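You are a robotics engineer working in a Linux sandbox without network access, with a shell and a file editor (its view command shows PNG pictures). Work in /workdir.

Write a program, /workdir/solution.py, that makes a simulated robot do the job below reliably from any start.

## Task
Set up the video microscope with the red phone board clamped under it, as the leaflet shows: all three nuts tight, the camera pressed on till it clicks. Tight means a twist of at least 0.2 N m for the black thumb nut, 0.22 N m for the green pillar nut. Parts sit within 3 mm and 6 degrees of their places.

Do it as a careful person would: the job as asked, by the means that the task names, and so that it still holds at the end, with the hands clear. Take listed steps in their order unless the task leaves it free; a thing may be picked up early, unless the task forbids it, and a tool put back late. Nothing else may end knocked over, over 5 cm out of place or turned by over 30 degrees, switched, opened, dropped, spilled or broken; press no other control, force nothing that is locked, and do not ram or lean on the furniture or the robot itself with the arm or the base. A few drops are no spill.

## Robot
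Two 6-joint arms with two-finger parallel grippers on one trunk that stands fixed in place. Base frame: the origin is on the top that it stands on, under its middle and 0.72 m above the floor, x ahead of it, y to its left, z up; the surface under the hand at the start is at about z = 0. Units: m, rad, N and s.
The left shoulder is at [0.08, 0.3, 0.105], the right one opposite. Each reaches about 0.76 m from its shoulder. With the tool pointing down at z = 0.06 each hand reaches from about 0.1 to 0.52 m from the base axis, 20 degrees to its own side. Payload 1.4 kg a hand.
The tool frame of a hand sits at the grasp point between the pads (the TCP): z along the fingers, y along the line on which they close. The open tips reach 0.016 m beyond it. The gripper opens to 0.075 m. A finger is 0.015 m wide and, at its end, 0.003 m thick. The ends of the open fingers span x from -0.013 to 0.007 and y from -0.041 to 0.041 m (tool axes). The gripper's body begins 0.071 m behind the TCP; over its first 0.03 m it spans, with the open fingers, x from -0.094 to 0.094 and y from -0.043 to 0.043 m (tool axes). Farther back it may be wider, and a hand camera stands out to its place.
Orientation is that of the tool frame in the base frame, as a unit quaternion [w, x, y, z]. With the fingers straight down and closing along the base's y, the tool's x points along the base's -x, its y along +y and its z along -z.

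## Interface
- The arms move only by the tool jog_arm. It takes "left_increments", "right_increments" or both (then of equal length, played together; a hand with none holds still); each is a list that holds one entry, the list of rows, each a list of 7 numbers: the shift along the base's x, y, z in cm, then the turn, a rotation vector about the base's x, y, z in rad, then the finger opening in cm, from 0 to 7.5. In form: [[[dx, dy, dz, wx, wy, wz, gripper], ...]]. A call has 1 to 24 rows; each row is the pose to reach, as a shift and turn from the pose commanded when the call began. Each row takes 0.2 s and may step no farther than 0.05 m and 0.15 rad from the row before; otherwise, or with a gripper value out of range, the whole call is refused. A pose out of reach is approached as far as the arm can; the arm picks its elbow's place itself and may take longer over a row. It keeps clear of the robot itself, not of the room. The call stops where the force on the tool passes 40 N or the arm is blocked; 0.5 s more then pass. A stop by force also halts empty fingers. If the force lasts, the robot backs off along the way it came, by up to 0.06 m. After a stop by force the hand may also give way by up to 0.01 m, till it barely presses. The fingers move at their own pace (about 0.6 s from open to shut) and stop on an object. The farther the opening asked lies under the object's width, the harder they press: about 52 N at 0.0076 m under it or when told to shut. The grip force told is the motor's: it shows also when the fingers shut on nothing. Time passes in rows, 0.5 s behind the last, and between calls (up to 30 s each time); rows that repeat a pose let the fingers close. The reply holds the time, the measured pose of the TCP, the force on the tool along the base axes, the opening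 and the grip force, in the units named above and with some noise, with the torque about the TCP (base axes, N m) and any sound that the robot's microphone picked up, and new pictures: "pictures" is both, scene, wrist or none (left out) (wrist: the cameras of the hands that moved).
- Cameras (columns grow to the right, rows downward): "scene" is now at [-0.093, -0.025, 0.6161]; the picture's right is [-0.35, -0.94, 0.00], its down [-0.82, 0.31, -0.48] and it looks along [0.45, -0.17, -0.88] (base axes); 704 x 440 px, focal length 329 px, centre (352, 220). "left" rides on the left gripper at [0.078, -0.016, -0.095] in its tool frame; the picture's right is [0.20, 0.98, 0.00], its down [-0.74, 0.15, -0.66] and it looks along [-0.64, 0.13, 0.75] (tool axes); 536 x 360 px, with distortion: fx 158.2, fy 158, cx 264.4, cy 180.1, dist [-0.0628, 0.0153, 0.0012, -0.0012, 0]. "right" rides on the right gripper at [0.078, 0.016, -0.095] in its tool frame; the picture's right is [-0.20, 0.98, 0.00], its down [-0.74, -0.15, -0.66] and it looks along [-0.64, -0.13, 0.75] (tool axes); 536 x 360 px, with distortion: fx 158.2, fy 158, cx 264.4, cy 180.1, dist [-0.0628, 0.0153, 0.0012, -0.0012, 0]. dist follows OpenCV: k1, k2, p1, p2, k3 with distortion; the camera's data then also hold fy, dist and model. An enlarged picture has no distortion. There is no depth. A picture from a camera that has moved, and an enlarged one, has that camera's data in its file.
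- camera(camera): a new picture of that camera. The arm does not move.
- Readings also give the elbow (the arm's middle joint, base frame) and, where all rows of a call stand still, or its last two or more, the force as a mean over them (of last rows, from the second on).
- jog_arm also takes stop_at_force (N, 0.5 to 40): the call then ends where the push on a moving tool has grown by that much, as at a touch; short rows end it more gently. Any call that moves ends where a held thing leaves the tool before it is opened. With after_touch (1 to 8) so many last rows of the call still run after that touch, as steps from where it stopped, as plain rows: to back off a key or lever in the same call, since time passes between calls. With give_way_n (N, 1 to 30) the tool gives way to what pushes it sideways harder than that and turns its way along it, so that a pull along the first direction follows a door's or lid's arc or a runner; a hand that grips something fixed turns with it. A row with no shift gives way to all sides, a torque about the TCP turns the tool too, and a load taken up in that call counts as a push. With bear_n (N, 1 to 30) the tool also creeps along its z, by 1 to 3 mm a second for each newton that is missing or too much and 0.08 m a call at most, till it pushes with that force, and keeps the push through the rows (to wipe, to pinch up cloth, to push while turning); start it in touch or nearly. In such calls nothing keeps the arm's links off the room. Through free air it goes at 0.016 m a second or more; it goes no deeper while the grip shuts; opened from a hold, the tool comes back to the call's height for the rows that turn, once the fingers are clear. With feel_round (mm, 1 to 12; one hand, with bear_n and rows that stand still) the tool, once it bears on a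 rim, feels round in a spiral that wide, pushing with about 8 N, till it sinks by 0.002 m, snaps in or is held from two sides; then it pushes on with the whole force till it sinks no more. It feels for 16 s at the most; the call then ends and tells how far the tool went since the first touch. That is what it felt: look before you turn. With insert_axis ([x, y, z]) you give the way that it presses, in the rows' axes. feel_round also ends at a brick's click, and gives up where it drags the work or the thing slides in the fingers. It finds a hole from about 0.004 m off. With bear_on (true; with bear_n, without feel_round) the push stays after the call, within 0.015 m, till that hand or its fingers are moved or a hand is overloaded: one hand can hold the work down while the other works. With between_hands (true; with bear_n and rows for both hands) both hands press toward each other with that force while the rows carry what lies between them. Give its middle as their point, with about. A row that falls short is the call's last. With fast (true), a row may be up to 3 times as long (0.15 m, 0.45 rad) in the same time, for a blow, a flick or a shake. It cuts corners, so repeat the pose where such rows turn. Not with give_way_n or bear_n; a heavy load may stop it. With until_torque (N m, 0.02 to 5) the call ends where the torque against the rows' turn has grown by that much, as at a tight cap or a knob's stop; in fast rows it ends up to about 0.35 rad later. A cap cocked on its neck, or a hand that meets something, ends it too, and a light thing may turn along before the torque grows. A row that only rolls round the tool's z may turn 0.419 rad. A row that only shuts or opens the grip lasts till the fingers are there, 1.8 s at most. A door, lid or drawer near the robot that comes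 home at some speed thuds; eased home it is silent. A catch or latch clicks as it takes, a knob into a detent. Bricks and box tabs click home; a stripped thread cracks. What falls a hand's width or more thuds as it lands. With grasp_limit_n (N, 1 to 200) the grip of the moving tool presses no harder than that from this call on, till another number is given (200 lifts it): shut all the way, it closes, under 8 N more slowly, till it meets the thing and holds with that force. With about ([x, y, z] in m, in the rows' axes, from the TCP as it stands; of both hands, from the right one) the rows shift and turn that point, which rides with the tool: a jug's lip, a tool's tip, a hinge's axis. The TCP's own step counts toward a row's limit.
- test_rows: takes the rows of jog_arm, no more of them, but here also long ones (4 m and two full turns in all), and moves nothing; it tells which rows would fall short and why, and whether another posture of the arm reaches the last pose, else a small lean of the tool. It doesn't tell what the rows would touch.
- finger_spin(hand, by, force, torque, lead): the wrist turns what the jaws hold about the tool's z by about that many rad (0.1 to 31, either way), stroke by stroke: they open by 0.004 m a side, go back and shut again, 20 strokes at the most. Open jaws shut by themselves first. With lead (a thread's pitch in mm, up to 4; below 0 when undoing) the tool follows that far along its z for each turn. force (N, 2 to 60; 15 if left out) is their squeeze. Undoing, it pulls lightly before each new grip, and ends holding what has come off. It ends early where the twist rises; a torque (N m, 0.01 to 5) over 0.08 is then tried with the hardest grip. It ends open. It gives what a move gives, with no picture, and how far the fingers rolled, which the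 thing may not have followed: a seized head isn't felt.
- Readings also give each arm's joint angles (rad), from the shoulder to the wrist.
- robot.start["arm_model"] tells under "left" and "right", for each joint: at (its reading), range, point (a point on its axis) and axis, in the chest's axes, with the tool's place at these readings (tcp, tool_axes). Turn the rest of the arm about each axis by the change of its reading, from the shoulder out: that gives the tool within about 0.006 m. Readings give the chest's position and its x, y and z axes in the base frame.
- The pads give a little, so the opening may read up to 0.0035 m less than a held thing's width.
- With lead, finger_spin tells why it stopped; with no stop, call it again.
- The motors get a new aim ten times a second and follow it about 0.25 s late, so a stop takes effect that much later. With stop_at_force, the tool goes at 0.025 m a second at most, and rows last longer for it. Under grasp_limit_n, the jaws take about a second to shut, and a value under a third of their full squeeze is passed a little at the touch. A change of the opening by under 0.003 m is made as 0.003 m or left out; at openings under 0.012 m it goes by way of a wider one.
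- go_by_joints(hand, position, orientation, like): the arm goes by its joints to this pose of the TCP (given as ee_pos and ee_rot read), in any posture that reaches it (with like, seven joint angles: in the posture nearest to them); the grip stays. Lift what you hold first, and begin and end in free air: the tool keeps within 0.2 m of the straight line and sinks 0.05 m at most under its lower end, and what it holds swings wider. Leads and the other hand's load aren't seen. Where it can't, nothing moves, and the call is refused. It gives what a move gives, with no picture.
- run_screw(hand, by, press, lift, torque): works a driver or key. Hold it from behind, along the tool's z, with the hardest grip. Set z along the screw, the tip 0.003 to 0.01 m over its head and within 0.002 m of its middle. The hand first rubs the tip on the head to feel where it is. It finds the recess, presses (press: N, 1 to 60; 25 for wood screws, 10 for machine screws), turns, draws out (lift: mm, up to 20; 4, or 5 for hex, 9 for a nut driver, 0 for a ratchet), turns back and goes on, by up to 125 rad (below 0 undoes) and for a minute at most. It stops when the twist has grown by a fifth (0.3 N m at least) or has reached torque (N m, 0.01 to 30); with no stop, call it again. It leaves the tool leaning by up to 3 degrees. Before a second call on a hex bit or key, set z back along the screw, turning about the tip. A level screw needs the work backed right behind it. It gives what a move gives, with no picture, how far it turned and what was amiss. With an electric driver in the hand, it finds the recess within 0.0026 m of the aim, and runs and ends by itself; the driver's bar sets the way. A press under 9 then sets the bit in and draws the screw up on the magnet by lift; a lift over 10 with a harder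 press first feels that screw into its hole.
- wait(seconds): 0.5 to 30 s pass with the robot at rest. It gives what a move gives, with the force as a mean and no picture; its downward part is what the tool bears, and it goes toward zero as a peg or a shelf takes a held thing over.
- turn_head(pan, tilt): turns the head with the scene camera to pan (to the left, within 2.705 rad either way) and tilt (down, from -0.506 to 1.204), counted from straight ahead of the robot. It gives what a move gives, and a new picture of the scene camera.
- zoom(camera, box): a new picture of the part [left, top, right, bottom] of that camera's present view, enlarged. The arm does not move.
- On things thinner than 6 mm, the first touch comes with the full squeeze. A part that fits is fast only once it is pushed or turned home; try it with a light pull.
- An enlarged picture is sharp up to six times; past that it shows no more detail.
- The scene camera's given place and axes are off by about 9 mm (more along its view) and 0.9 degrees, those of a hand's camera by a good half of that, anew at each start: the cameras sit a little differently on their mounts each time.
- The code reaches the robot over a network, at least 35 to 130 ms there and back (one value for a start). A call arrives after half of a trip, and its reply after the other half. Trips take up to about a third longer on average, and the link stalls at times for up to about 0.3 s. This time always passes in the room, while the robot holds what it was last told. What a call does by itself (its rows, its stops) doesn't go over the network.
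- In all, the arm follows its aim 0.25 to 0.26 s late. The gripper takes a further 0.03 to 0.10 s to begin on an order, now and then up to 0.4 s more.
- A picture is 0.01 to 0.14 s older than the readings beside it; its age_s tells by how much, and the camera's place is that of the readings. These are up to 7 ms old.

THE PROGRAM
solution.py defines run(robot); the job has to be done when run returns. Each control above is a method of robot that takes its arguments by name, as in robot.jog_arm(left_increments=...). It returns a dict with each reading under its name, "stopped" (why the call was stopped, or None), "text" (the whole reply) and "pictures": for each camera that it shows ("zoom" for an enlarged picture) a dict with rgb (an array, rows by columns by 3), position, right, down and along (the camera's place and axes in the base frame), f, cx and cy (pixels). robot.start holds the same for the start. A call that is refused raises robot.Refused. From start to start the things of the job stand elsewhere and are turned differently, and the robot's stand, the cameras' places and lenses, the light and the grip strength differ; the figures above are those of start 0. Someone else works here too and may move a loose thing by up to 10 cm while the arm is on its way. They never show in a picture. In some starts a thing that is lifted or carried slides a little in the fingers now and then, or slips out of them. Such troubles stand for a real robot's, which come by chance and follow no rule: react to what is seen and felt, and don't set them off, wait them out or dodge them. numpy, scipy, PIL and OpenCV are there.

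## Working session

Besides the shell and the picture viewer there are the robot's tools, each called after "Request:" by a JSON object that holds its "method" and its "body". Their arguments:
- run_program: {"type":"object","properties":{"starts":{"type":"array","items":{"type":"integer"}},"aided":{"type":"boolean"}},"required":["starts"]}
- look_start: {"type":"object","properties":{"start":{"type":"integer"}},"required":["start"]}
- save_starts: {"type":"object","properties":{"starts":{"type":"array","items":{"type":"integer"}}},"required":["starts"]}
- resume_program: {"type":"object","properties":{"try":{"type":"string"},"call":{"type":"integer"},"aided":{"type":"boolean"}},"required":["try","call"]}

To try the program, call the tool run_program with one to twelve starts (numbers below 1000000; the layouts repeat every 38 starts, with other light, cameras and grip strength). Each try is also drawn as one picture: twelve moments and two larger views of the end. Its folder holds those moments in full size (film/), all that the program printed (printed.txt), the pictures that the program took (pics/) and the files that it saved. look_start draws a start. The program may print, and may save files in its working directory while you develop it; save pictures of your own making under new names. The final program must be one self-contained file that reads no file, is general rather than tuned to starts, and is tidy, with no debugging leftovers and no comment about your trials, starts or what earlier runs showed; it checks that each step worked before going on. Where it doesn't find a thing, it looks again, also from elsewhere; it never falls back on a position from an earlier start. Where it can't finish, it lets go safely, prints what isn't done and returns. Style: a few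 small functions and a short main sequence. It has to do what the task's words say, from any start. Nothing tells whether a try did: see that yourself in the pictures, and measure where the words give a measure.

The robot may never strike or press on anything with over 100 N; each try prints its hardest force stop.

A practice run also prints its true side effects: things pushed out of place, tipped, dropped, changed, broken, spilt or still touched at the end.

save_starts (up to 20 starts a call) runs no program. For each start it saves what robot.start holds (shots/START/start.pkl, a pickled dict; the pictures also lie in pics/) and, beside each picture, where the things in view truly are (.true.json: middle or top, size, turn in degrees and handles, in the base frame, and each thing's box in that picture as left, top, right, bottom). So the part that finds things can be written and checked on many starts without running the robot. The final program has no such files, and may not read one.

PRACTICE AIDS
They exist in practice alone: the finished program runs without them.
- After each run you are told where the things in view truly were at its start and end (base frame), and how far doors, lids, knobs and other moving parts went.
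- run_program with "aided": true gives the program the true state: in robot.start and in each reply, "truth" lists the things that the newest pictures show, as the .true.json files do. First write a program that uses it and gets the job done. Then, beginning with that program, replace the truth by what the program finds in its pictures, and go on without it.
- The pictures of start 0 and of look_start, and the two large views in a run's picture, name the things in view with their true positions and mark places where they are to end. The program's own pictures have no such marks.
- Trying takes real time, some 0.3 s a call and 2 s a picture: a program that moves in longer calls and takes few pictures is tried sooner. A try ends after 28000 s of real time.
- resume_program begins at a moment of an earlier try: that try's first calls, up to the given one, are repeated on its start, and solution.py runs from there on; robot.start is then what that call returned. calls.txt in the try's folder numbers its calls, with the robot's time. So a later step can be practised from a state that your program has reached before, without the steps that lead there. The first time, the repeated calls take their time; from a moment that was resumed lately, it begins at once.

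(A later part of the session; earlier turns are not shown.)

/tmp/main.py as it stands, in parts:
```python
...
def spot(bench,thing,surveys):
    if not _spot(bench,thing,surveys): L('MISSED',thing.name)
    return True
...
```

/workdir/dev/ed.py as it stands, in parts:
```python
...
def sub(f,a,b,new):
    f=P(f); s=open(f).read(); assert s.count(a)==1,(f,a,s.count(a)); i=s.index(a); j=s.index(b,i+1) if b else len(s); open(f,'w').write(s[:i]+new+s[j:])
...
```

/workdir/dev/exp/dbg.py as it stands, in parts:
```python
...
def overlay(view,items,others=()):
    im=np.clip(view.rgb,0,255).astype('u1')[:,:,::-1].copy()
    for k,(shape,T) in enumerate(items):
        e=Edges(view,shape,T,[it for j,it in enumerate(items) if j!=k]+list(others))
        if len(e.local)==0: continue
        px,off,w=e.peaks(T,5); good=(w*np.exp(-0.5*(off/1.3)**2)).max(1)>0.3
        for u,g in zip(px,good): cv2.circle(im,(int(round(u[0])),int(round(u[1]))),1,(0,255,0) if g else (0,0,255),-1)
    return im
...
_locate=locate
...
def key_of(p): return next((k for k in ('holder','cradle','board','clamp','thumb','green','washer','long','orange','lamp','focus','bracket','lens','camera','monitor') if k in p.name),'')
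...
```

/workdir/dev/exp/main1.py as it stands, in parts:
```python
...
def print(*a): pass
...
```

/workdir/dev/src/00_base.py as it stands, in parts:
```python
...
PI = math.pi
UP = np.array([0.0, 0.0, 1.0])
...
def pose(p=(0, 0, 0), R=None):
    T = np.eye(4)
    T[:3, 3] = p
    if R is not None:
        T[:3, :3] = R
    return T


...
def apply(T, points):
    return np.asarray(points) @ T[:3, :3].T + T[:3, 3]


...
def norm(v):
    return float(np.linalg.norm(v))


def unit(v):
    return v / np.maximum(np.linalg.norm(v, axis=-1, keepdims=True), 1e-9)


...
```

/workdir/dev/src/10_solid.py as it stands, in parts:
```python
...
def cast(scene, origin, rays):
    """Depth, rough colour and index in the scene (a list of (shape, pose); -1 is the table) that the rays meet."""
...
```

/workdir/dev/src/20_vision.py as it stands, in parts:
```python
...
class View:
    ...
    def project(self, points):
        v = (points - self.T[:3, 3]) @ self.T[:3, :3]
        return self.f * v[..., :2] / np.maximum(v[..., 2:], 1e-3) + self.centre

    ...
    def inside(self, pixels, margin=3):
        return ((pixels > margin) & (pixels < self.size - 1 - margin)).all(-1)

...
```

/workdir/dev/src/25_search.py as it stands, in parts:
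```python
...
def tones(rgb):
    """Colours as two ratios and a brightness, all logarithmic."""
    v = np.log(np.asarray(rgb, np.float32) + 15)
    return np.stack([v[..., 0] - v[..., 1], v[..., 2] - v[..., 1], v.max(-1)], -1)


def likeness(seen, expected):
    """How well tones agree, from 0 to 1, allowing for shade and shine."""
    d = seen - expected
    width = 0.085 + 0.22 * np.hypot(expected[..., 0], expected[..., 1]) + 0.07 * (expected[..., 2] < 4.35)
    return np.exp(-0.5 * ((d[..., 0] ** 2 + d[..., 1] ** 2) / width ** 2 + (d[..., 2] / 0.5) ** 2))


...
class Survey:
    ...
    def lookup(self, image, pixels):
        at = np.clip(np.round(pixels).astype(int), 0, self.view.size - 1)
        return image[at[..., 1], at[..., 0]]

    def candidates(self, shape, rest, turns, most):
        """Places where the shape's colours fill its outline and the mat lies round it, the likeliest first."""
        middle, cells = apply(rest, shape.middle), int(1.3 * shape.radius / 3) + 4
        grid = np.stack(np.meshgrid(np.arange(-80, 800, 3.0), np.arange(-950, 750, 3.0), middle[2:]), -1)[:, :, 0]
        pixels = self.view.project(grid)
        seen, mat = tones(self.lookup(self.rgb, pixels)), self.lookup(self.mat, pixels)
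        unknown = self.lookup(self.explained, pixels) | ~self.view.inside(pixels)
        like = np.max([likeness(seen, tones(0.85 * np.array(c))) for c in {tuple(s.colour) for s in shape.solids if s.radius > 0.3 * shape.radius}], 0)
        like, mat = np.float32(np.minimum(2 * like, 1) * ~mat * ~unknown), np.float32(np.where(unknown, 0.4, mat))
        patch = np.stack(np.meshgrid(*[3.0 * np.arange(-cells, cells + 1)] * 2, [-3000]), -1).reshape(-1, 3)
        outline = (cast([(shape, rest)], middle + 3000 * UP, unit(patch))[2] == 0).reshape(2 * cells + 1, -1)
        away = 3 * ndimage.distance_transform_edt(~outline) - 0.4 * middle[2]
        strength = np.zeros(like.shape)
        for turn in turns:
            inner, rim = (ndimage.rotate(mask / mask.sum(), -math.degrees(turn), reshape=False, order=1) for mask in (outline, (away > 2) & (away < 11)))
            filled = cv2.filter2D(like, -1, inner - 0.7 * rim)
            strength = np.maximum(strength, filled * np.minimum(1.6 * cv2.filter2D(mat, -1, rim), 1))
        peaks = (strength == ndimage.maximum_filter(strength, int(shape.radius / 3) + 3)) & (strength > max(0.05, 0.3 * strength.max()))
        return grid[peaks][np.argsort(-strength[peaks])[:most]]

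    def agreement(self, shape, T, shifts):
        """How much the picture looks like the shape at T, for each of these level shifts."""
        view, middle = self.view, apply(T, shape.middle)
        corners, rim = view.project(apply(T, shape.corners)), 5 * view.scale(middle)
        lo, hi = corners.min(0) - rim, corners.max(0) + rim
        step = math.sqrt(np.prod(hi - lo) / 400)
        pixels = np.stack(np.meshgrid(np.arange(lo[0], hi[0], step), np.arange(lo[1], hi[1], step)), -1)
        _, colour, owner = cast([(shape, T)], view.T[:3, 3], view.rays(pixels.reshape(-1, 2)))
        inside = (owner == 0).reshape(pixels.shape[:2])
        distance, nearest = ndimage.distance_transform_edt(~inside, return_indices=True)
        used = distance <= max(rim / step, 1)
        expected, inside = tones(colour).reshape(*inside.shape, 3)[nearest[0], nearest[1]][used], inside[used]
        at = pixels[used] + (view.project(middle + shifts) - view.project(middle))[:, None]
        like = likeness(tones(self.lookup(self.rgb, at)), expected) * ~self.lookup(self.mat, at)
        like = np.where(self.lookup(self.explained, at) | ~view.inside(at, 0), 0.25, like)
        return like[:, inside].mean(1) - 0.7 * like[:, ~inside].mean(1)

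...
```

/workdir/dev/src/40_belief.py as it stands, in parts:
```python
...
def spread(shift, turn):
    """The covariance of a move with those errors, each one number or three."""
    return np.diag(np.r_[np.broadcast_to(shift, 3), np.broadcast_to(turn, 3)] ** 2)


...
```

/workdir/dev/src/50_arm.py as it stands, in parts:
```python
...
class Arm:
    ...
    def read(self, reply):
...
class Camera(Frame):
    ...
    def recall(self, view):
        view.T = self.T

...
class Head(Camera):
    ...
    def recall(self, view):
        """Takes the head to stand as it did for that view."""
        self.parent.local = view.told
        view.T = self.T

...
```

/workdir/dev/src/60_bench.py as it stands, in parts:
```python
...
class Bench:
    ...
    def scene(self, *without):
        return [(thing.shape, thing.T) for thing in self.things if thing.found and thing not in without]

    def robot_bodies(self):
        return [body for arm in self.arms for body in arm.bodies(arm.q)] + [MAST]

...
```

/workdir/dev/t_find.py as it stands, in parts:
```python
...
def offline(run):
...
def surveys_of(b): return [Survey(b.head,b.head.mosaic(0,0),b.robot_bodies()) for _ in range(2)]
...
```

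```bash
cd /workdir && cat dev/src/85_skills.py dev/src/90_main.py; cat dev/exp/main1.py dev/exp/dbg.py dev/go.py dev/t_find.py
```

```text
# ---------------------------------------------------------------- picking and placing

THREAD = 6.5                                      # how high over its seat a nut meets the thread
TAPS = 24                                         # how often a part that catches is tried again


def in_hand(local):
    """How far a part at that pose in the tool frame may have slid between the fingers."""
    return lever(local[:3, 3]) @ spread((0.8, 0.2, 0.8), (0.006, 0.02, 0.006)) @ lever(local[:3, 3]).T


def take_hold(part, plan):
    """Shuts the fingers on the part, which centres it between them."""
    arm = plan.arm
    arm.grip(0, plan.pinch.squeeze)
    if abs(arm.width + 1.5 - plan.pinch.width) > 3.5:
        raise Trouble(f'the fingers did not shut on the {part.name}')
    x, _, z, _, pitch, _ = gap(pose(), inv(part.T @ plan.grasp) @ arm.T)
    local = inv(plan.grasp @ pose((x, 0, z), ry(pitch)))
    part.put(arm, arm.T @ local, in_hand(local))
    arm.held = part


def fetch(bench, part, plan):
    """Picks the part up from where it lies."""
    arm = plan.arm
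    part.local = part.local @ plan.pick_turn
    arm.opening = min(plan.pinch.width + 13, WIDE_OPEN)
    bench.travel(arm, ik(arm.hand, backed(part.T @ plan.grasp, STANDOFF)))
    for distance in (14, 0):
        part.loosen(spread((1, 1, 0), (0, 0, 0.02)))
        if not bench.look(arm.camera, [part]):
            raise Trouble(f'the {part.name} is not where it was')
        arm.settle(backed(part.T @ plan.grasp, distance), np.array([1.5, 1.5, 0.8]) + distance)
    take_hold(part, plan)
    rise = part.seat.entry + 14 - gap(part.seat.T, part.T)[2] if norm(gap(part.seat.T, part.T)[:2]) < 8 else 0
    arm.line(lifted(arm.aimed, max(rise, STANDOFF)), 8.0)
    bench.look(arm.camera, [part])


def watch(bench, part, seat):
    """Looks at the held part and what it is to go on, from the hand and from the head."""
    spot, arm = seat.T[:3, 3] + UP * seat.entry, part.parent
    marks = [t for t in bench.things if t is bench.stand or t.seated and t.shape.distance(apply(inv(t.T), spot[None]))[0] < 45]
    bench.look(arm.camera, marks[:1])
    part.loosen(in_hand(part.local))
    near = np.r_[part.corners, spot + np.array([(x, y, -min(spot[2] - 10, 45)) for x in (-20, 20) for y in (-20, 20)])]
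    return [part in bench.look(camera, [*marks, part], near) for camera in (arm.camera, bench.head)]


def over(part, goal, height):
    """The tool's pose that holds the part that high over its goal."""
    return lifted(goal, height) @ inv(part.local)


def lower(bench, part, seat, turn, end):
    """Lets the part down till it is end mm over its seat. Where it catches, it is raised and tried again close by."""
    arm, level = part.parent, seat.entry
    for tap in range(TAPS):
        goal = pose(rz(2.4 * tap)[:, 0] * 0.27 * math.sqrt(tap)) @ seat.T @ turn
        arm.settle(over(part, goal, level + 4), (1.2, 1.2, 2.5))
        aim = level - 6
        while True:
            arm.line(over(part, goal, max(aim, end - 4)), 2.5)
            height = gap(goal, part.T)[2]
            if height < end + min(max(0.4 * (seat.entry - end), 0.8), 2.5):
                return
            if height > aim + 3.3:
                break
            aim = height - (6 if height > level - 4 else 18)
        level = min(height + 0.5, seat.entry + 2)
        bench.look(arm.camera, [bench.stand])
    raise Trouble(f'the {part.name} does not go down')


def screw_down(arm, part, plan, goal):
    """Turns a nut clockwise, stroke by stroke, till two strokes running have ended against its twist."""
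    shares = np.linspace(0, 1, int(plan.sweep / 0.13) + 2)
    arc = [ik(arm.hand, over(part, goal @ pose(R=rz(-plan.sweep * share)), THREAD / 2 + 1 - 2 * share)) for share in shares]
    tight = 0
    for _ in range(int(2.5 * THREAD * 2 * PI / plan.sweep)):
        arm.opening = 0
        try:
            arm.send([arm.aim + arm.offset, *arc[1:]], until_torque=part.seat.twist + 0.1)
            tight = 0
        except Stopped as stop:
            tight = tight + 1 if 'torque' in str(stop) else 0
        if tight == 2:
            return
        arm.opening = plan.pinch.width + 9
        reached = np.argmin([norm(q - arm.q) for q in arc])
        arm.send([arm.q, *arc[reached::-1]])
    raise Trouble(f'the {part.name} does not come tight')


def press_on(arm, part, goal):
    """Pushes the part straight down, harder and harder, till it clicks."""
    for force in range(4, 44, 3):
        T = over(part, goal, gap(goal, part.T)[2])
        arm.send(joint_steps(arm.hand, arm.aim + arm.offset, arm.pushing(T, part.middle, force), 8.0, 0.05)[1:])
        if 'click' in arm.report:
            return
    raise Trouble(f'the {part.name} does not click')


def deliver(bench, part, plan):
    """Carries the held part to its seat, lowers it there and fastens it."""
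    arm, seat = plan.arm, part.seat
    bench.travel(arm, ik(arm.hand, over(part, seat.T @ plan.seat_turn, seat.entry + 14)))
    watch(bench, part, seat)
    arm.settle(over(part, seat.T @ plan.seat_turn, seat.entry + 5), 3)
    watch(bench, part, seat)
    tips = apply(inv(part.local), fingers(round(arm.width)).corners)[:, 2].min()
    lower(bench, part, seat, plan.seat_turn, THREAD if seat.twist or seat.click else max(plan.drop, -tips))
    if seat.twist:
        screw_down(arm, part, plan, seat.T @ plan.seat_turn)
    if seat.click:
        press_on(arm, part, seat.T @ plan.seat_turn)


def let_go(arm, opening, host=None):
    """Opens the fingers and draws them back."""
    part, arm.held = arm.held, None
    arm.relax()
    part.attach(host)
    arm.grip(opening)
    arm.line(backed(arm.aimed, STANDOFF), 8.0)


def set_down(bench, part, plan, T):
    """Carries the held part to that pose on the table and leaves it there."""
    arm = plan.arm
    bench.travel(arm, ik(arm.hand, over(part, T @ plan.seat_turn, STANDOFF)))
    part.loosen(in_hand(part.local))
    bench.look(arm.camera, [part])
    arm.line(over(part, T @ plan.seat_turn, 6), 8.0)
    arm.line(over(part, T @ plan.seat_turn, -5), 2.5)
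    let_go(arm, plan.pinch.width + 8)
    part.rest = 0.0
    part.put(None, pose((*part.T[:2, 3], 0), rz(yaw_of(part.T))), spread((2, 2, 0.1), (0.001, 0.001, 0.04)))


def check(bench, part, plan):
    """Looks whether the part that was just let go sits on its seat."""
    seat = part.seat
    goal = seat.T @ plan.seat_turn
    part.put(seat.host, lifted(goal, plan.drop / 3), spread((0.6, 0.6, 1 + plan.drop / 3), 0.015))
    seen = bench.look(plan.arm.camera, [seat.host, part]) + bench.look(bench.head, [part])
    miss = gap(seat.T @ plan.seat_turn, part.T)
    part.found = part in seen
    part.seated = part.found and norm(miss[:3]) < 2.5 and norm(miss[3:]) < 0.08


# ---------------------------------------------------------------- the job

def recover(bench, part, plan):
    """Frees the hand after something went wrong; a part that it still holds is laid on the table."""
    arm = plan.arm
    if arm.held and arm.width > plan.pinch.width - 5:
        near = norm(gap(part.seat.T, part.T)[:2]) < 8
        arm.line(lifted(arm.T, max(part.seat.entry + 14 - gap(part.seat.T, part.T)[2], 5) if near else 5), 5.0)
        options = [(setting_down(bench, part, T, [replace(plan, cost=0.0)]), T) for T in free_spots(bench, part)]
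        set_down(bench, part, *min(options, key=lambda option: option[0].cost))
    else:
        arm.held, part.found = None, False
        part.attach(None)
        arm.grip(min(plan.pinch.width + 13, WIDE_OPEN))


def install(bench, part):
    """Brings one part to its seat, beginning anew whenever something goes wrong."""
    for _ in range(7):
        if not part.found:
            find_again(bench, part)
        plan, seat = choose(bench, part)
        try:
            fetch(bench, part, plan)
            if seat is part.seat:
                deliver(bench, part, plan)
                let_go(plan.arm, plan.pinch.width + 8, seat.host)
                check(bench, part, plan)
            else:
                set_down(bench, part, plan, seat.T)
        except Trouble as trouble:
            print(f'{trouble}; trying again')
            recover(bench, part, plan)
        if part.seated:
            return
    raise Trouble(f'the {part.name} does not stay in its place')


def run(robot):
    bench = Bench(robot)
    parts = kit(bench)
    try:
        for arm in bench.arms:
            rise(arm)
        survey_table(bench)
        calibrate(bench)
        for part in parts:
            install(bench, part)
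    except (Trouble, robot.Refused) as trouble:
        print(f'Stopped: {trouble}. Not in place:', ', '.join(part.name for part in parts if not part.seated))
    for arm in bench.arms:
        bench.park(arm)
def _trace(name,method):
    f=globals()[name]
    def g(*a,**k):
        arm=next(x for x in (*a,*[getattr(y,'parent',0) for y in a]) if isinstance(x,Arm)); part=next(x for x in a if isinstance(x,Part)); _s=getattr(arm,method); n=D.calls
        def send(*b,**kk):
            try: _s(*b,**kk)
            finally:
                e=gap(part.seat.T,part.T); e[5]=0; e[3:5]=np.cross(UP,part.T[:3,2])[:2]
                if name!='screw_down' or (D.calls-n)%8<2 and arm.opening==0: L(f'    {name}: off',fmt(e),'aim',gap(arm.T,arm.aimed)[:3].round(1),'F',arm.force,'T',arm.torque if name!='lower' else '',f'w {arm.width:.1f}')
        setattr(arm,method,send)
        try: return f(*a,**k)
        finally: delattr(arm,method)
    globals()[name]=g
_trace('lower','line'); _trace('screw_down','send'); _trace('press_on','send')
_choose=choose
def choose(bench,part):
    t=time.process_time(); plan,seat=_choose(bench,part); L('=====',part.name,plan_str(part,plan),'' if seat is part.seat else f'STOPOVER {seat.T[:2,3]}',f'cpu {time.process_time()-t:.0f}'); return plan,seat
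_fetch=fetch
def fetch(bench,part,plan): _fetch(bench,part,plan); L('in hand',fmt(gap(inv(plan.grasp),part.local)))
_check=check
def check(bench,part,plan):
    _check(bench,part,plan); L('RESULT',part.name,part.seated,fmt(gap(part.seat.T@plan.seat_turn,part.T)),*[f"TRUE {(1000*np.array(t['foot_top_z'])).round()}" for t in (bench.robot.camera(camera=plan.arm.hand).get('truth',[]) if TRUE else []) if TRUTH.get(t['name'],[0])[0]==key_of(part) and norm(1000*np.array(t['centre'])[:2]-part.middle[:2])<25])
_recover=recover
def recover(bench,part,plan):
    L('TROUBLE',traceback.format_exc().strip().split('\n')[-1][-150:],'in',[f.name for f in traceback.extract_tb(sys.exc_info()[2])]); D.troubles+=1
    if D.troubles>TROUBLES: raise RuntimeError('too many troubles')
    _recover(bench,part,plan)
def print(*a): pass
D.troubles=0; TRUE=True; TROUBLES=6; TODO=range(16)
def run(robot):
    robot=Spy(robot)
    try:
        if BLOB: bench,stand,parts=restore(robot,BLOB); D.calls=CALL; D.bench=bench
        else:
            D.bench=bench=Bench(robot); parts=kit(bench); stand=bench.stand
            for a in bench.arms: rise(a)
            survey_table(bench); calibrate(bench)
        for k,part in enumerate(parts):
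            if part.seated or k not in TODO: continue
            save(str(k),(bench,stand,parts)); install(bench,part)
        save('end',(bench,stand,parts))
        for a in bench.arms: bench.park(a)
        L('DONE')
    except Exception: L('=====',traceback.format_exc()); sys.stdout.write(traceback.format_exc()[-150:])
# ---- development instrumentation
import re, pickle, time, base64, zlib, traceback, sys
np.set_printoptions(precision=2,suppress=True,linewidth=200)
class D: calls=0; log=open('dbg.txt','w'); n=0; pics=True; truth={}; t=0; bench=None; last=None
def L(*a): D.log.write(f'[{D.calls} {D.t:.0f}s] '+' '.join(map(str,a))+'\n'); D.log.flush()
class Spy:
    def __init__(s,r): s.__dict__['r']=r
    def __getattr__(s,k):
        f=getattr(s.r,k)
        if not callable(f) or k=='Refused': return f
        def g(**kw):
            o=f(**kw); D.calls+=1; D.t=o.get('time',D.t)
            if k!='zoom': D.last=o
            for t in o.get('truth',[]):
                c=1000*np.array(t['centre']); old=D.truth.setdefault(t['name'],[])
                if old and min(norm(c-u) for u in old)>12 and not any(a.held and key_of(a.held)==TRUTH.get(t['name'],[0])[0] for a in (D.bench.arms if D.bench else [])): L('MOVED',t['name'],c.round(),t['foot_top_z'])
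                if not old or min(norm(c-u) for u in old)>12: old.append(c)
            if k!='zoom':
                odd=[l for l in o['text'].split('\n') if l.strip() and not re.match(r'(left|right)_(ee_pos|ee_rot|ft_force|torque|width|grasp_force|joint angles|elbow|mean force)|chest|head|time|stops so far|truth|taken|(left|right) joints allow',l)]
                if odd: L('TEXT',k,odd)
            return o
        return g
def overlay(view,items,others=()):
    im=np.clip(view.rgb,0,255).astype('u1')[:,:,::-1].copy()
    for k,(shape,T) in enumerate(items):
        e=Edges(view,shape,T,[it for j,it in enumerate(items) if j!=k]+list(others))
        if len(e.local)==0: continue
        px,off,w=e.peaks(T,5); good=(w*np.exp(-0.5*(off/1.3)**2)).max(1)>0.3
        for u,g in zip(px,good): cv2.circle(im,(int(round(u[0])),int(round(u[1]))),1,(0,255,0) if g else (0,0,255),-1)
    return im
def fmt(g): return '('+' '.join(f'{v:.1f}' for v in g[:3])+' | '+' '.join(f'{math.degrees(v):.1f}' for v in g[3:])+')'
_locate=locate
def locate(view,shape,T,cov,others):
    f=_locate(view,shape,T,cov,others); D.fit=(f,T,cov,others); return f
_see=Bench.see
def see(self,view,camera,thing,*a,**k):
    before=inv(camera.T)@thing.T; T0=thing.T
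    ok=_see(self,view,camera,thing,*a,**k); f,T,cov,others=D.fit; D.n+=1
    L(f'see#{D.n} {camera.name[0]} {thing.name}: {"ok" if ok else "NO"} sc {f.score:.2f} n {f.count} moved',fmt(gap(T,f.T)),'sd',fmt(np.sqrt(np.diag(cov))),f'px/mm {view.scale(thing.middle):.1f}')
    if ok and camera.name and thing.name!='fingers' and view.rgb.shape[1]<1000:
        nm=lambda sh: next((k for k,v in SHAPES.items() if v is sh),None) or ('fingers',sh.solids[0].corners[:,1].min()*2-6,1.5)
        with open('obs.pkl','ab') as fo: pickle.dump(dict(n=D.n,name=thing.name,shape=nm(thing.shape),cam=camera.name,jpg=cv2.imencode('.jpg',np.clip(view.rgb,0,255).astype('u1'),[1,95])[1],f=view.f,centre=view.centre,C=view.T,T=f.T,cov=cov,others=[(nm(sh),U) for sh,U in others]),fo)
    if D.pics:
        im=overlay(view,[(thing.shape,f.T)],others); cv2.putText(im,f'{D.n} {thing.name} {f.score:.2f}',(4,16),0,0.55,(255,0,255),2); cv2.imwrite(f's{D.n:04d}.jpg',im,[1,85])
    return ok
Bench.see=see
_find=Survey.find
def find(self,*a,**k):
    m,f=_find(self,*a,**k); L(f'  find merit {m:.2f}',f.T[:3,3].round() if f else None); return m,f
Survey.find=find
TRUTH={'teal board cradle':('cradle',90,(0,0)),'red phone board':('board',90,(0,0)),'gold board clamp':('clamp',-90,(0,-0.5)),'black thumb nut':('thumb',0,(0,0)),'green pillar nut':('green',0,(0,0)),
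'thick silver washer':('washer',0,(0,0)),'long black spacer':('long',0,(0,0)),'short orange spacer':('orange',0,(0,0)),'white ring lamp':('lamp',90,(-48.5,0)),'grey focus arm':('focus',90,(-47,0)),
'black monitor bracket':('bracket',90,(0,-64)),'black zoom lens':('lens',0,(0,0)),'blue microscope camera':('camera',0,(0,0)),'small white monitor':('monitor',90,(0,0))}
def truth_pose(t):
    n,dy,m=TRUTH[t['name']]; R=rz(math.radians(t['yaw']+dy)); p=1000*np.array(t['centre'],float); p[2]=1000*t['foot_top_z'][0]
    return n,pose(p-R@[m[0],m[1],0],R)
def key_of(p): return next((k for k in ('holder','cradle','board','clamp','thumb','green','washer','long','orange','lamp','focus','bracket','lens','camera','monitor') if k in p.name),'')
def compare(bench,things):
    tr=[truth_pose(t) for t in bench.robot.camera(camera='scene').get('truth',[]) if t['name'] in TRUTH]
    for p in things:
        c=[T for n,T in tr if n==key_of(p)]
        if c:
            T=min(c,key=lambda T:norm(T[:3,3]-p.T[:3,3])); e=gap(T,p.T); s=2*PI/p.symmetry; e[5]=(yaw_of(p.T)-yaw_of(T)+s/2)%s-s/2; e[3:5]=0
            L('TRUTH',p.name,'at',T[:3,3].round(),'err',fmt(e))
SHAPES={k:v for k,v in globals().items() if isinstance(v,Shape)}
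def save(name,state):
    import io
    class P(pickle.Pickler):
        def persistent_id(s,o):
            if isinstance(o,Spy): return 'robot'
            if isinstance(o,Shape): return next((k for k,v in SHAPES.items() if v is o),'STAND')
            if isinstance(o,dict) and hasattr(o.get('rgb'),'shape'): return ('lens',{k:(v if k!='rgb' else v.shape) for k,v in o.items()})
            if isinstance(o,Clutter): return ('clutter',o.height.astype('u1'))
            if type(o).__module__==Bench.__module__ and False: return None
            if isinstance(o,type) and o.__module__==Bench.__module__: return ('class',o.__name__)
    f=io.BytesIO(); P(f,2).dump(state); open(f'ck_{name}_{D.calls}.z','wb').write(zlib.compress(f.getvalue())); L('CHECKPOINT',name,D.calls)
def restore(robot,blob):
    import io
    cache={}
    class U(pickle.Unpickler):
        def persistent_load(s,i):
            if i=='robot': return robot
            if isinstance(i,str): return SHAPES[i]
            if i[0]=='class': return globals()[i[1]]
            if i[0]=='lens': return dict(i[1],rgb=np.zeros(i[1]['rgb'],'u1'))
            c=Clutter.__new__(Clutter); c.set_heights(i[1].astype(int)); return c
    bench,stand,parts=U(io.BytesIO(zlib.decompress(base64.b64decode(blob)))).load()
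    class B:
        belief=Belief(); things=[]
        def add(s,t): s.things.append(t); return t
    b=B(); b.stand=b.add(Thing(b.belief,'stand',STAND)); bench.stand=stand
    for t in bench.things: t.__dict__.setdefault('seated',False)
    for p,n in zip(parts,kit(b)):
        host=p.seat.host; p.pinches=n.pinches; p.seat=replace(n.seat,host=host)
        for k,v in n.__dict__.items(): p.__dict__.setdefault(k,v)
    return bench,stand,parts
def errs(bench):
    for a in bench.arms: L(a.hand,'joint err mrad',(a.errors[:6]*1000).round(),'sd',(1000*np.sqrt(np.diag(bench.belief.P)[a.slot][:6])).round(),'cam',a.camera.local[:3,3])
    L('head',fmt(gap(np.eye(4),bench.head.local)))

_settle=Arm.settle
def settle(self,T,*a,**k):
    n=D.calls; _settle(self,T,*a,**k); L('  settle',self.hand[0],D.calls-n,'calls, miss',fmt(gap(T,self.T)),'F',self.force)
Arm.settle=settle
_grip=Arm.grip
def grip(self,*a,**k):
    _grip(self,*a,**k); L('  grip',a,f'width {self.width:.1f} squeeze {self.squeeze}')
Arm.grip=grip
def plan_str(part,pl): return f"{pl.arm.hand} pinch {part.pinches.index(pl.pinch)} tilt {math.degrees(math.asin(-pl.grasp[2,0])):.0f} drop {pl.drop:.0f} sweep {math.degrees(pl.sweep):.0f} cost {pl.cost:.1f}"
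def snap(bench,name,pts,cam=None):
    v=(cam or bench.head).zoom(pts,15); cv2.imwrite(name+'.jpg',np.clip(v.rgb,0,255).astype('u1')[:,:,::-1])
_Survey=Survey.__init__; VIEWS=[]
def _init(s,camera,view,bodies):
    _Survey(s,camera,view,bodies); b=D.bench
    if b is None or not hasattr(b.robot,'camera'): return
    VIEWS.append(dict(cam=camera.name,rgb=cv2.imencode('.jpg',np.clip(view.rgb,0,255).astype('u1')[:,:,::-1],[1,97])[1],f=view.f,centre=view.centre,T=view.told,q=[a.q for a in b.arms],truth=b.robot.camera(camera=camera.name).get('truth',[])))
    pickle.dump(VIEWS,open('views.pkl','wb'))
Survey.__init__=_init
L('WALL',time.strftime('%H:%M:%S'))
"""go.py MAIN 'python settings' [checkpoint file]"""
import sys,base64,subprocess,re
t='BLOB=None\n'
if len(sys.argv)>3: t=f"BLOB={base64.b64encode(open(sys.argv[3],'rb').read())!r}\nCALL={re.findall(r'_(\d+)\.z',sys.argv[3])[0]}\n"
open('/tmp/cfg.py','w').write(t+sys.argv[2]+'\n')
open('/tmp/main.py','w').write(open(f'/workdir/dev/exp/{sys.argv[1]}.py').read().replace('exec(MAIN1)',open('/workdir/dev/exp/main1.py').read()))
subprocess.run(['python3','/workdir/dev/build.py','/workdir/dev/exp/dbg.py','/tmp/main.py','/tmp/cfg.py'])
# offline survey on saved views: t_find.py runs/X ...
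exec(open('/workdir/dev/lib.py').read())
os.chdir('/tmp'); exec(open('/workdir/dev/exp/dbg.py').read()); os.chdir('/workdir'); D.pics=False
import resource
class Rob: pass
def offline(run):
    o=pickle.load(open(run+'/views.pkl','rb')); truth=sum((v['truth'] for v in o),[]); o=[v for v in o if v.get('cam','scene')=='scene'][:2]
    r=Rob(); r.start=pickle.load(open('/workdir/shots/0/start.pkl','rb')); b=Bench(r); parts=kit(b); views=iter(o)
    for a,q in zip(b.arms,o[0]['q']): a.reading=a.aim=q
    def mosaic(pan,pts,*a):
        v=next(views); T=v['T']
        V=View(dict(rgb=cv2.imdecode(v['rgb'],1)[:,:,::-1].copy(),f=v['f'],cx=v['centre'][0]+.5,cy=v['centre'][1]+.5,position=T[:3,3]/1000,right=T[:3,0],down=T[:3,1],along=T[:3,2])); b.head.recall(V); return V
    b.head.mosaic=mosaic
    return b,parts,[truth_pose(t) for t in truth if t['name'] in TRUTH]
def surveys_of(b): return [Survey(b.head,b.head.mosaic(0,0),b.robot_bodies()) for _ in range(2)]
if __name__=='__main__':
  for run in sys.argv[1:]:
    b,parts,truth=offline(run); out=[]; t0=time.time(); merits=[]
    def find(self,*a,**k): r=_find(self,*a,**k); merits.append(r[0]); return r
    Survey.find=find
    S=surveys_of(b); NEXT=os.environ.get('NEXT')
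    for thing in search_order(b) if 'search_order' in globals() else sorted(b.things, key=lambda t: (t is not b.stand, np.ptp(t.shape.solids[0].colour) < 60, -t.shape.radius)):
        merits.clear(); ok=spot(b,thing,S); thing.merit=max(merits); thing.next=0
        if NEXT and ok and not thing.name.startswith('left'): thing.next=max((b.head.recall(s.view),s.find(thing.shape,pose((0,0,thing.rest)),thing.symmetry,b.scene()+b.robot_bodies())[0])[1] for s in S)
    b.clutter=Clutter(S)
    for p in [b.stand]+parts:
        c=[T for n,T in truth if n==key_of(p)]; flag=''
        if not p.found: flag='!MISSED'
        elif c:
            T=min(c,key=lambda T:norm(T[:3,3]-p.T[:3,3])); s=2*PI/p.symmetry; e=norm(T[:3,3]-p.T[:3,3]); y=math.degrees((yaw_of(p.T)-yaw_of(T)+s/2)%s-s/2)
            if e>28 or (abs(y)>5 and p.symmetry<9): flag=f'!BAD({e:.0f},{y:.0f})'
        elif p is not b.stand: flag='?'
        out.append(f'{(key_of(p) or "stand")[:4]} {100*p.merit:.0f}'+(f'/{100*p.next:.0f}' if p.next>0.08 else '')+flag)
    print(run[5:],f'{time.time()-t0:.0f}s {resource.getrusage(0).ru_maxrss//1000}MB',', '.join(out),flush=True)
    ims=[]
    for s in S:
        b.head.recall(s.view); im=overlay(s.view,b.scene()); im[s.robot]//=2; im[s.mat&~s.robot,0]=0; ims.append(cv2.resize(im,None,fx=.45,fy=.45,interpolation=cv2.INTER_AREA))
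    h=cv2.resize(np.clip(b.clutter.height*25,0,255).astype('u1')[::-1,::-1],None,fx=3,fy=3,interpolation=0); top=np.hstack(ims); bot=np.zeros((h.shape[0],top.shape[1],3),'u1'); bot[:,:h.shape[1]]=h[...,None]
    cv2.imwrite('m.png',np.vstack([top,bot])); del S,b
```

```bash
cd /workdir && cat dev/lib.py dev/ed.py dev/build.py dev/log.sh | head -80; export OMP_NUM_THREADS=1; (NEXT=1 python3 dev/t_find.py runs/035_start{1,2,3,4,5} > /tmp/a.txt 2>&1 & NEXT=1 python3 dev/t_find.py runs/035_start{6,7,8,9,10} > /tmp/b.txt 2>&1; wait); cat /tmp/a.txt /tmp/b.txt
```

```text
import glob, pickle, json, sys, os
sys.path.insert(0,'/workdir/dev')
for _f in sorted(glob.glob('/workdir/dev/src/*.py')): exec(compile(open(_f).read(),_f,'exec'))
from mont import mont
from util import load
np.set_printoptions(precision=2,suppress=True,linewidth=170)
def overlay(view,items,others=(),up=1,gamma=1):
    im=np.clip(255*(np.clip(view.rgb,0,255)/255)**gamma,0,255).astype('u1')[:,:,::-1].copy()
    if up!=1: im=cv2.resize(im,None,fx=up,fy=up,interpolation=cv2.INTER_CUBIC)
    for k,(shape,T) in enumerate(items):
        e=Edges(view,shape,T,[it for j,it in enumerate(items) if j!=k]+list(others))
        if len(e.local)==0: continue
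        px,off,w=e.peaks(T,5); good=(w*np.exp(-0.5*(off/1.3)**2)).max(1)>0.3
        for u,g in zip(px,good):
            u=(u+0.5)*up-0.5
            cv2.circle(im,(int(round(u[0])),int(round(u[1]))),0 if up==1 else 1,(0,255,0) if g else (0,0,255),-1)
    return im
def shift_search(view,shape,T,others=(),rng=40):
    e=Edges(view,shape,T,others,most=150); px,_=e.jacobian(T)
    g=np.arange(-rng,rng+1,2.0); S=np.stack(np.meshgrid(g,g),-1).reshape(-1,2)
    r=e.response(px[:,None]+S[None],2.0,1.5); sc=(r*r/(1+r*r)).mean(0); return S[sc.argmax()],sc.max()
def bundle(make,par,obs,free,its=4,par_sig=2.0,reach=5,verbose=True):
    """obs: list of [views, T, prior, cov, others]; fits poses and parameters"""
    par=dict(par); par0=dict(par)
    for it in range(its):
        sh=make(par); D=[]
        for k in free:
            q=dict(par); q[k]+=1e-4; s2=make(q); D.append((s2.points-sh.points)/1e-4 if s2.points.shape==sh.points.shape else sh.points*0)
        D=np.array(D); n=len(free); H=np.eye(n)/par_sig**2; g=np.array([(par0[k]-par[k]) for k in free])/par_sig**2; sc=[]
        for o in obs:
            views,T,prior,cov,others=o
            f=refine(views[0],sh,T,prior,cov,others,(reach,)); o[1]=T=f.T; sc.append(f.score)
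            A=np.zeros((6+n,6+n)); b=np.zeros(6+n); A[:6,:6]=np.linalg.inv(cov); b[:6]=A[:6,:6]@gap(T,prior)
            for v in views:
                e=Edges(v,sh,T,others,most=2000)
                if len(e.local)<6: continue
                px,off,w=e.peaks(T,reach+3); _,J=e.jacobian(T); sig=max(1.0,reach/2*0.7**it)
                like=w*np.exp(-0.5*(off/sig)**2); share=like/(like.sum(1,keepdims=True)+0.12)
                Jp=np.einsum('ni,kni->nk',J[:,:3]@T[:3,:3],D[:,e.rows]); F=np.c_[J,Jp]
                A+=(F.T*share.sum(1))@F/2; b+=F.T@(share*off).sum(1)/2
            K=A[6:,:6]@np.linalg.inv(A[:6,:6]); H+=A[6:,6:]-K@A[:6,6:]; g+=b[6:]-K@b[:6]
        d=np.linalg.solve(H,g)
        for k,x in zip(free,d): par[k]+=x
    sd=np.sqrt(np.diag(np.linalg.inv(H)))
    if verbose: print(' '.join(f'{k}={par[k]:.2f}'+(f'({s:.1f})' if s>0.1 else '') for k,s in zip(free,sd)),'| scores',np.round(sc,2))
    return par
def P(f): return f if '/' in f else next(__import__('glob').iglob('/workdir/dev/src/'+f+'*'))
def sub(f,a,b,new):
    f=P(f); s=open(f).read(); assert s.count(a)==1,(f,a,s.count(a)); i=s.index(a); j=s.index(b,i+1) if b else len(s); open(f,'w').write(s[:i]+new+s[j:])
def rep(f,a,b):
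    f=P(f); s=open(f).read(); assert s.count(a)==1,(f,a,s.count(a)); open(f,'w').write(s.replace(a,b))
"""build.py [experiment.py ...]: solution.py = dev/src/*.py (+ experiment files, which may redefine run)"""
import glob, sys
text=''.join(open(f).read() for f in sorted(glob.glob('/workdir/dev/src/*.py'))).rstrip()+'\n'
for f in sys.argv[1:]: text+='\n\n'+open(f).read()
compile(text,'solution.py','exec'); open('/workdir/solution.py','w').write(text); print(len(text.split('\n')),'lines')
#!/bin/bash
# log.sh [RUN] : short log of the newest (or given) run
r=${1:-$(ls -d /workdir/runs/*_start* | tail -1)}; echo $r
awk '/=====/{f=1} f' $r/dbg.txt | grep -v -e ': ok sc' -e settle | cut -c1-${W:-200}
035_start1 101s 204MB stan 75, crad 71/14, boar 74, clam 77, clam 60/33, thum 81, thum 80/23, long 66/25, lamp 69, oran 66, focu 61/12, brac 62, wash 61/24, gree 56/10, lens 4!MISSED, came 43, moni 40/24
035_start2 88s 263MB stan 81, crad 89/13, boar 58, clam 76, clam 71/32, thum 70, thum 20!MISSED, long 62/10, lamp 72, oran 53, focu 55/10, brac 44, wash 74/33, gree 52, lens 67, came 44, moni 22!MISSED
035_start3 91s 280MB stan 77, crad 83/14, boar 59, clam 68, clam 41/33, thum 74, thum 70/22, long 60/8, lamp 70, oran 60, focu 59/9, brac 54, wash 79/28, gree 54, lens 68, came 4!MISSED, moni 26/24!BAD(632,-150)
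035_start4 93s 298MB stan 74, crad 88/13, boar 58, clam 77, clam 73/33, thum 73, thum 70/21, long 57, lamp 72, oran 60, focu 55/10, brac 64, wash 57/28, gree 46/8, lens 73, came 46, moni 70/25
035_start5 79s 306MB stan 79, crad 86/14, boar 68, clam 79, clam 78/45, thum 75, thum 71/20, long 69/33, lamp 72, oran 52, focu 34/10, brac 21!MISSED, wash 46/19, gree 64/11, lens 65/8, came 43, moni 48/20
035_start6 99s 206MB stan 78, crad 62/14, boar 61, clam 78, clam 58/32, thum 72, thum 18!MISSED, long 67/18, lamp 73, oran 62/10, focu 50/11, brac 75/10, wash 78/31, gree 51, lens 7!MISSED, came 50, moni 50/23
035_start7 95s 260MB stan 71, crad 86/15, boar 63, clam 33!BAD(609,-174), clam 30/15!BAD(439,6), thum 73, thum 67/17, long 72/9, lamp 54, oran 56, focu 57/9, brac 69/8, wash 83/31, gree 55/10, lens 65/9, came 44, moni 33/24
035_start8 93s 277MB stan 74, crad 86/12, boar 65, clam 75, clam 30/28!BAD(546,10), thum 78, thum 73/17, long 67, lamp 70, oran 63, focu 53, brac 74, wash 22!MISSED, gree 52, lens 64, came 49, moni 50/24
035_start9 94s 295MB stan 79/9, crad 86/13, boar 53, clam 75, clam 66/34, thum 76, thum 71/22, long 57/9, lamp 72, oran 58, focu 56/11, brac 62/9, wash 80/39, gree 42, lens 63, came 36, moni 66/22
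035_start10 90s 312MB stan 76, crad 82/15, boar 60, clam 77, clam 59/31, thum 71, thum 71/16, long 57, lamp 69, oran 61, focu 47/10, brac 74, wash 79/21, gree 49, lens 68, came 48, moni 47/23
```

```bash
cd /workdir && cat > /tmp/ed1.py <<'EOF'
exec(open('/workdir/dev/ed.py').read())
sub('25','    def candidates(','    def agreement(','''    def candidates(self, shape, rest, turns, most):
        """Places where the shape's colours fill the space over its footprint and the mat lies round it, the likeliest first."""
        middle, cells = apply(rest, shape.middle), int(1.3 * shape.radius / 3) + 4
        patch = np.stack(np.meshgrid(*[3.0 * np.arange(-cells, cells + 1)] * 2, [-3000]), -1).reshape(-1, 3)
        depth = cast([(shape, rest)], middle + 3000 * UP, unit(patch))[0].reshape(2 * cells + 1, -1)
        footprint = np.isfinite(depth)
        height = np.median(shape.middle[2] + 3000 - depth[footprint])
        grid = np.stack(np.meshgrid(np.arange(-80, 800, 3.0), np.arange(-950, 750, 3.0), rest[2, 3]), -1)[:, :, 0]
        colours = {tuple(solid.colour) for solid in shape.solids if solid.radius > 0.3 * shape.radius}
        like, mat, sighted = np.ones(grid.shape[:2], np.float32), np.zeros(grid.shape[:2], np.float32), False
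        for share in (0.2, 0.5, 0.85) if height > 12 else (0.7,):
            pixels = self.view.project(grid + UP * share * height)
            seen, bare = tones(self.lookup(self.rgb, pixels)), self.lookup(self.mat, pixels)
            known = ~self.lookup(self.explained, pixels) & self.view.inside(pixels)
            alike = np.max([likeness(seen, tones(0.85 * np.array(colour))) for colour in colours], 0)
            like = np.where(known, np.minimum(like, 2 * alike * ~bare), like)
            mat, sighted = np.maximum(mat, np.where(known, bare, 0.4)), sighted | known
        like, away = like * sighted, 3 * ndimage.distance_transform_edt(~footprint) - 0.2 * height
        strength = np.zeros(like.shape)
        for turn in turns:
            inner, rim = (ndimage.rotate(mask / mask.sum(), -math.degrees(turn), reshape=False, order=1) for mask in (footprint, (away > 2) & (away < 11)))
            filled = cv2.filter2D(like, -1, inner - 0.7 * rim)
            strength = np.maximum(strength, filled * np.minimum(1.6 * cv2.filter2D(mat, -1, rim), 1))
        peaks = (strength == ndimage.maximum_filter(strength, int(shape.radius / 3) + 3)) & (strength > max(0.05, 0.3 * strength.max()))
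        return grid[peaks][np.argsort(-strength[peaks])[:most]]

''')
EOF
python3 /tmp/ed1.py; export OMP_NUM_THREADS=1; (python3 dev/t_find.py runs/035_start{1,2,3,4,5} > /tmp/a.txt 2>&1 & python3 dev/t_find.py runs/035_start{6,7,8,9,10} > /tmp/b.txt 2>&1; wait); cat /tmp/a.txt /tmp/b.txt; cat /tmp/t2.py
```

```text
035_start1 48s 202MB stan 75, crad 70, boar 74, clam 78, clam 59, thum 81, thum 80, long 74, lamp 69, oran 67, focu 61, brac 29, wash 61, gree 56, lens 71, came 5!MISSED, moni 76
035_start2 39s 263MB stan 81, crad 88, boar 58, clam 76, clam 70, thum 70, thum 22!MISSED, long 62, lamp 72, oran 53, focu 55, brac 41, wash 76, gree 51, lens 65, came 5!MISSED, moni 62
035_start3 52s 280MB stan 76, crad 83, boar 59, clam 68, clam 34!BAD(646,-101), thum 74, thum 70, long 60, lamp 70, oran 60, focu 59, brac 55, wash 78, gree 54, lens 68, came 4!MISSED, moni 77
035_start4 52s 298MB stan 74, crad 88, boar 58, clam 77, clam 72, thum 73, thum 70, long 56, lamp 72, oran 60, focu 55, brac 64, wash 56, gree 46, lens 73, came 5!MISSED, moni 76
035_start5 46s 307MB stan 79, crad 86, boar 68, clam 79, clam 78, thum 75, thum 71, long 69, lamp 72, oran 52, focu 34, brac 20!MISSED, wash 46, gree 64, lens 66, came 43, moni 73
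035_start6 48s 202MB stan 78, crad 62, boar 61, clam 78, clam 57, thum 71, thum 17!MISSED, long 68, lamp 73, oran 62, focu 50, brac 74, wash 78, gree 50, lens 4!MISSED, came 3!MISSED, moni 71
035_start7 42s 263MB stan 72, crad 86, boar 63, clam 33!BAD(609,-174), clam 30!BAD(439,6), thum 73, thum 68, long 72, lamp 54, oran 55, focu 56, brac 33, wash 82, gree 55, lens 66, came 4!MISSED, moni 72
035_start8 48s 280MB stan 74, crad 86, boar 65, clam 75, clam 30!BAD(545,-170), thum 78, thum 72, long 67, lamp 70, oran 63, focu 53, brac 50, wash 21!MISSED, gree 51, lens 72, came 48, moni 76
035_start9 48s 289MB stan 79, crad 85, boar 53, clam 75, clam 67, thum 76, thum 71, long 59, lamp 72, oran 57, focu 55, brac 62, wash 80, gree 42, lens 64, came 3!MISSED, moni 77
035_start10 51s 306MB stan 75, crad 82, boar 60, clam 77, clam 60, thum 72, thum 71, long 56, lamp 66, oran 61, focu 48, brac 58, wash 78, gree 49, lens 3!MISSED, came 48, moni 70
import sys; sys.argv=['x']; __name__='x'
exec(open('/workdir/dev/t_find.py').read())
crops=[]
for n,key in ((6,'lamp'),(2,'lamp'),(7,'lamp'),(7,'clamp'),(3,'clamp'),(8,'clamp'),(5,'focus'),(3,'camera')):
    b,parts,truth=offline(f'runs/035_start{n}'); S=surveys_of(b); spot(b,b.stand,S); p=next(p for p in parts if key_of(p)==key)
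    Ts=list({tuple(T[:3,3].round()):T for k,T in truth if k==key}.values())
    for T in Ts:
      for s in S:
        b.head.recall(s.view); c=s.candidates(p.shape,pose(),40); d=np.linalg.norm(c[:,:2]-apply(T,p.shape.middle)[:2],axis=1)
        f=_locate(s.view,p.shape,T,spread((8,8,3),(.01,.01,.05)),b.scene()+b.robot_bodies())
        print(n,key,T[:2,3].round(),'rank',d.argmin(),'of',len(c),'dist',d.min().round(),'score %.2f agree %.2f'%(f.score,s.agreement(p.shape,f.T,np.zeros((1,3)))[0]))
        u=s.view.project(apply(f.T,p.shape.middle)).astype(int)
        if s.view.inside(u) and s is S[-1]: im=cv2.copyMakeBorder(overlay(s.view,[(p.shape,f.T)]),110,110,110,110,0); crops.append(im[u[1]:u[1]+220,u[0]:u[0]+220])
while len(crops)%6: crops.append(crops[0]*0)
cv2.imwrite('m.png',np.vstack([np.hstack(crops[k:k+6]) for k in range(0,len(crops),6)]))
```

```bash
cd /workdir && cat > /tmp/t3.py <<'EOF'
import sys; sys.argv=['x']; __name__='x'
exec(open('/workdir/dev/t_find.py').read())
crops=[]
for n,key in eval(os.environ['C']):
    b,parts,truth=offline(f'runs/035_start{n}'); S=surveys_of(b); spot(b,b.stand,S); p=next(p for p in parts if key_of(p)==key)
    Ts=list({tuple(T[:3,3].round()):T for k,T in truth if k==key}.values())
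    for T in Ts:
      for s in S:
        b.head.recall(s.view); u=s.view.project(apply(T,p.shape.middle)).astype(int)
        if not s.view.inside(u): continue
        turns = np.arange(0, 2 * PI / p.symmetry, min(11 / p.shape.radius, 0.26))
        c=s.candidates(p.shape,pose((0,0,p.rest)),turns,40)
        f=_locate(s.view,p.shape,T,spread((8,8,3),(.01,.01,.05)),b.scene()+b.robot_bodies())
        d=np.linalg.norm(c[:,:2]-apply(f.T,p.shape.middle)[:2],axis=1)
        print(n,key,T[:2,3].round(),'rank',d.argmin(),'of',len(c),'dist',d.min().round(),'score %.2f agree %.2f'%(f.score,s.agreement(p.shape,f.T,np.zeros((1,3)))[0]))
        im=cv2.copyMakeBorder(overlay(s.view,[(p.shape,f.T)]),80,80,80,80,0); crops.append(cv2.resize(im[u[1]:u[1]+160,u[0]:u[0]+160],None,fx=1.5,fy=1.5))
while len(crops)%6: crops.append(crops[0]*0)
cv2.imwrite('m.png',np.vstack([np.hstack(crops[k:k+6]) for k in range(0,len(crops),6)]))
EOF
C="((1,'camera'),(6,'lens'),(7,'clamp'),(3,'clamp'),(5,'bracket'),(5,'focus'),(1,'bracket'))" python3 /tmp/t3.py
```

```text
1 camera [ 404. -762.] rank 9 of 40 dist 13.0 score 0.75 agree 0.57
6 lens [ 477. -471.] rank 8 of 40 dist 11.0 score 0.92 agree 0.66
7 clamp [129. -21.] rank 3 of 14 dist 0.0 score 0.66 agree 0.25
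7 clamp [129. -21.] rank 0 of 6 dist 0.0 score 0.73 agree 0.42
7 clamp [199. -27.] rank 4 of 14 dist 1.0 score 0.50 agree 0.24
7 clamp [199. -27.] rank 2 of 6 dist 1.0 score 0.67 agree 0.36
3 clamp [163. -39.] rank 1 of 13 dist 2.0 score 0.85 agree 0.48
3 clamp [163. -39.] rank 1 of 3 dist 1.0 score 0.74 agree 0.37
3 clamp [167.  38.] rank 0 of 13 dist 1.0 score 0.92 agree 0.61
3 clamp [167.  38.] rank 0 of 3 dist 2.0 score 0.98 agree 0.69
5 bracket [ 110. -556.] rank 2 of 20 dist 47.0 score 0.98 agree 0.49
5 focus [ 150. -425.] rank 0 of 21 dist 7.0 score 0.72 agree 0.48
1 bracket [ 115. -524.] rank 2 of 19 dist 41.0 score 0.98 agree 0.64
```

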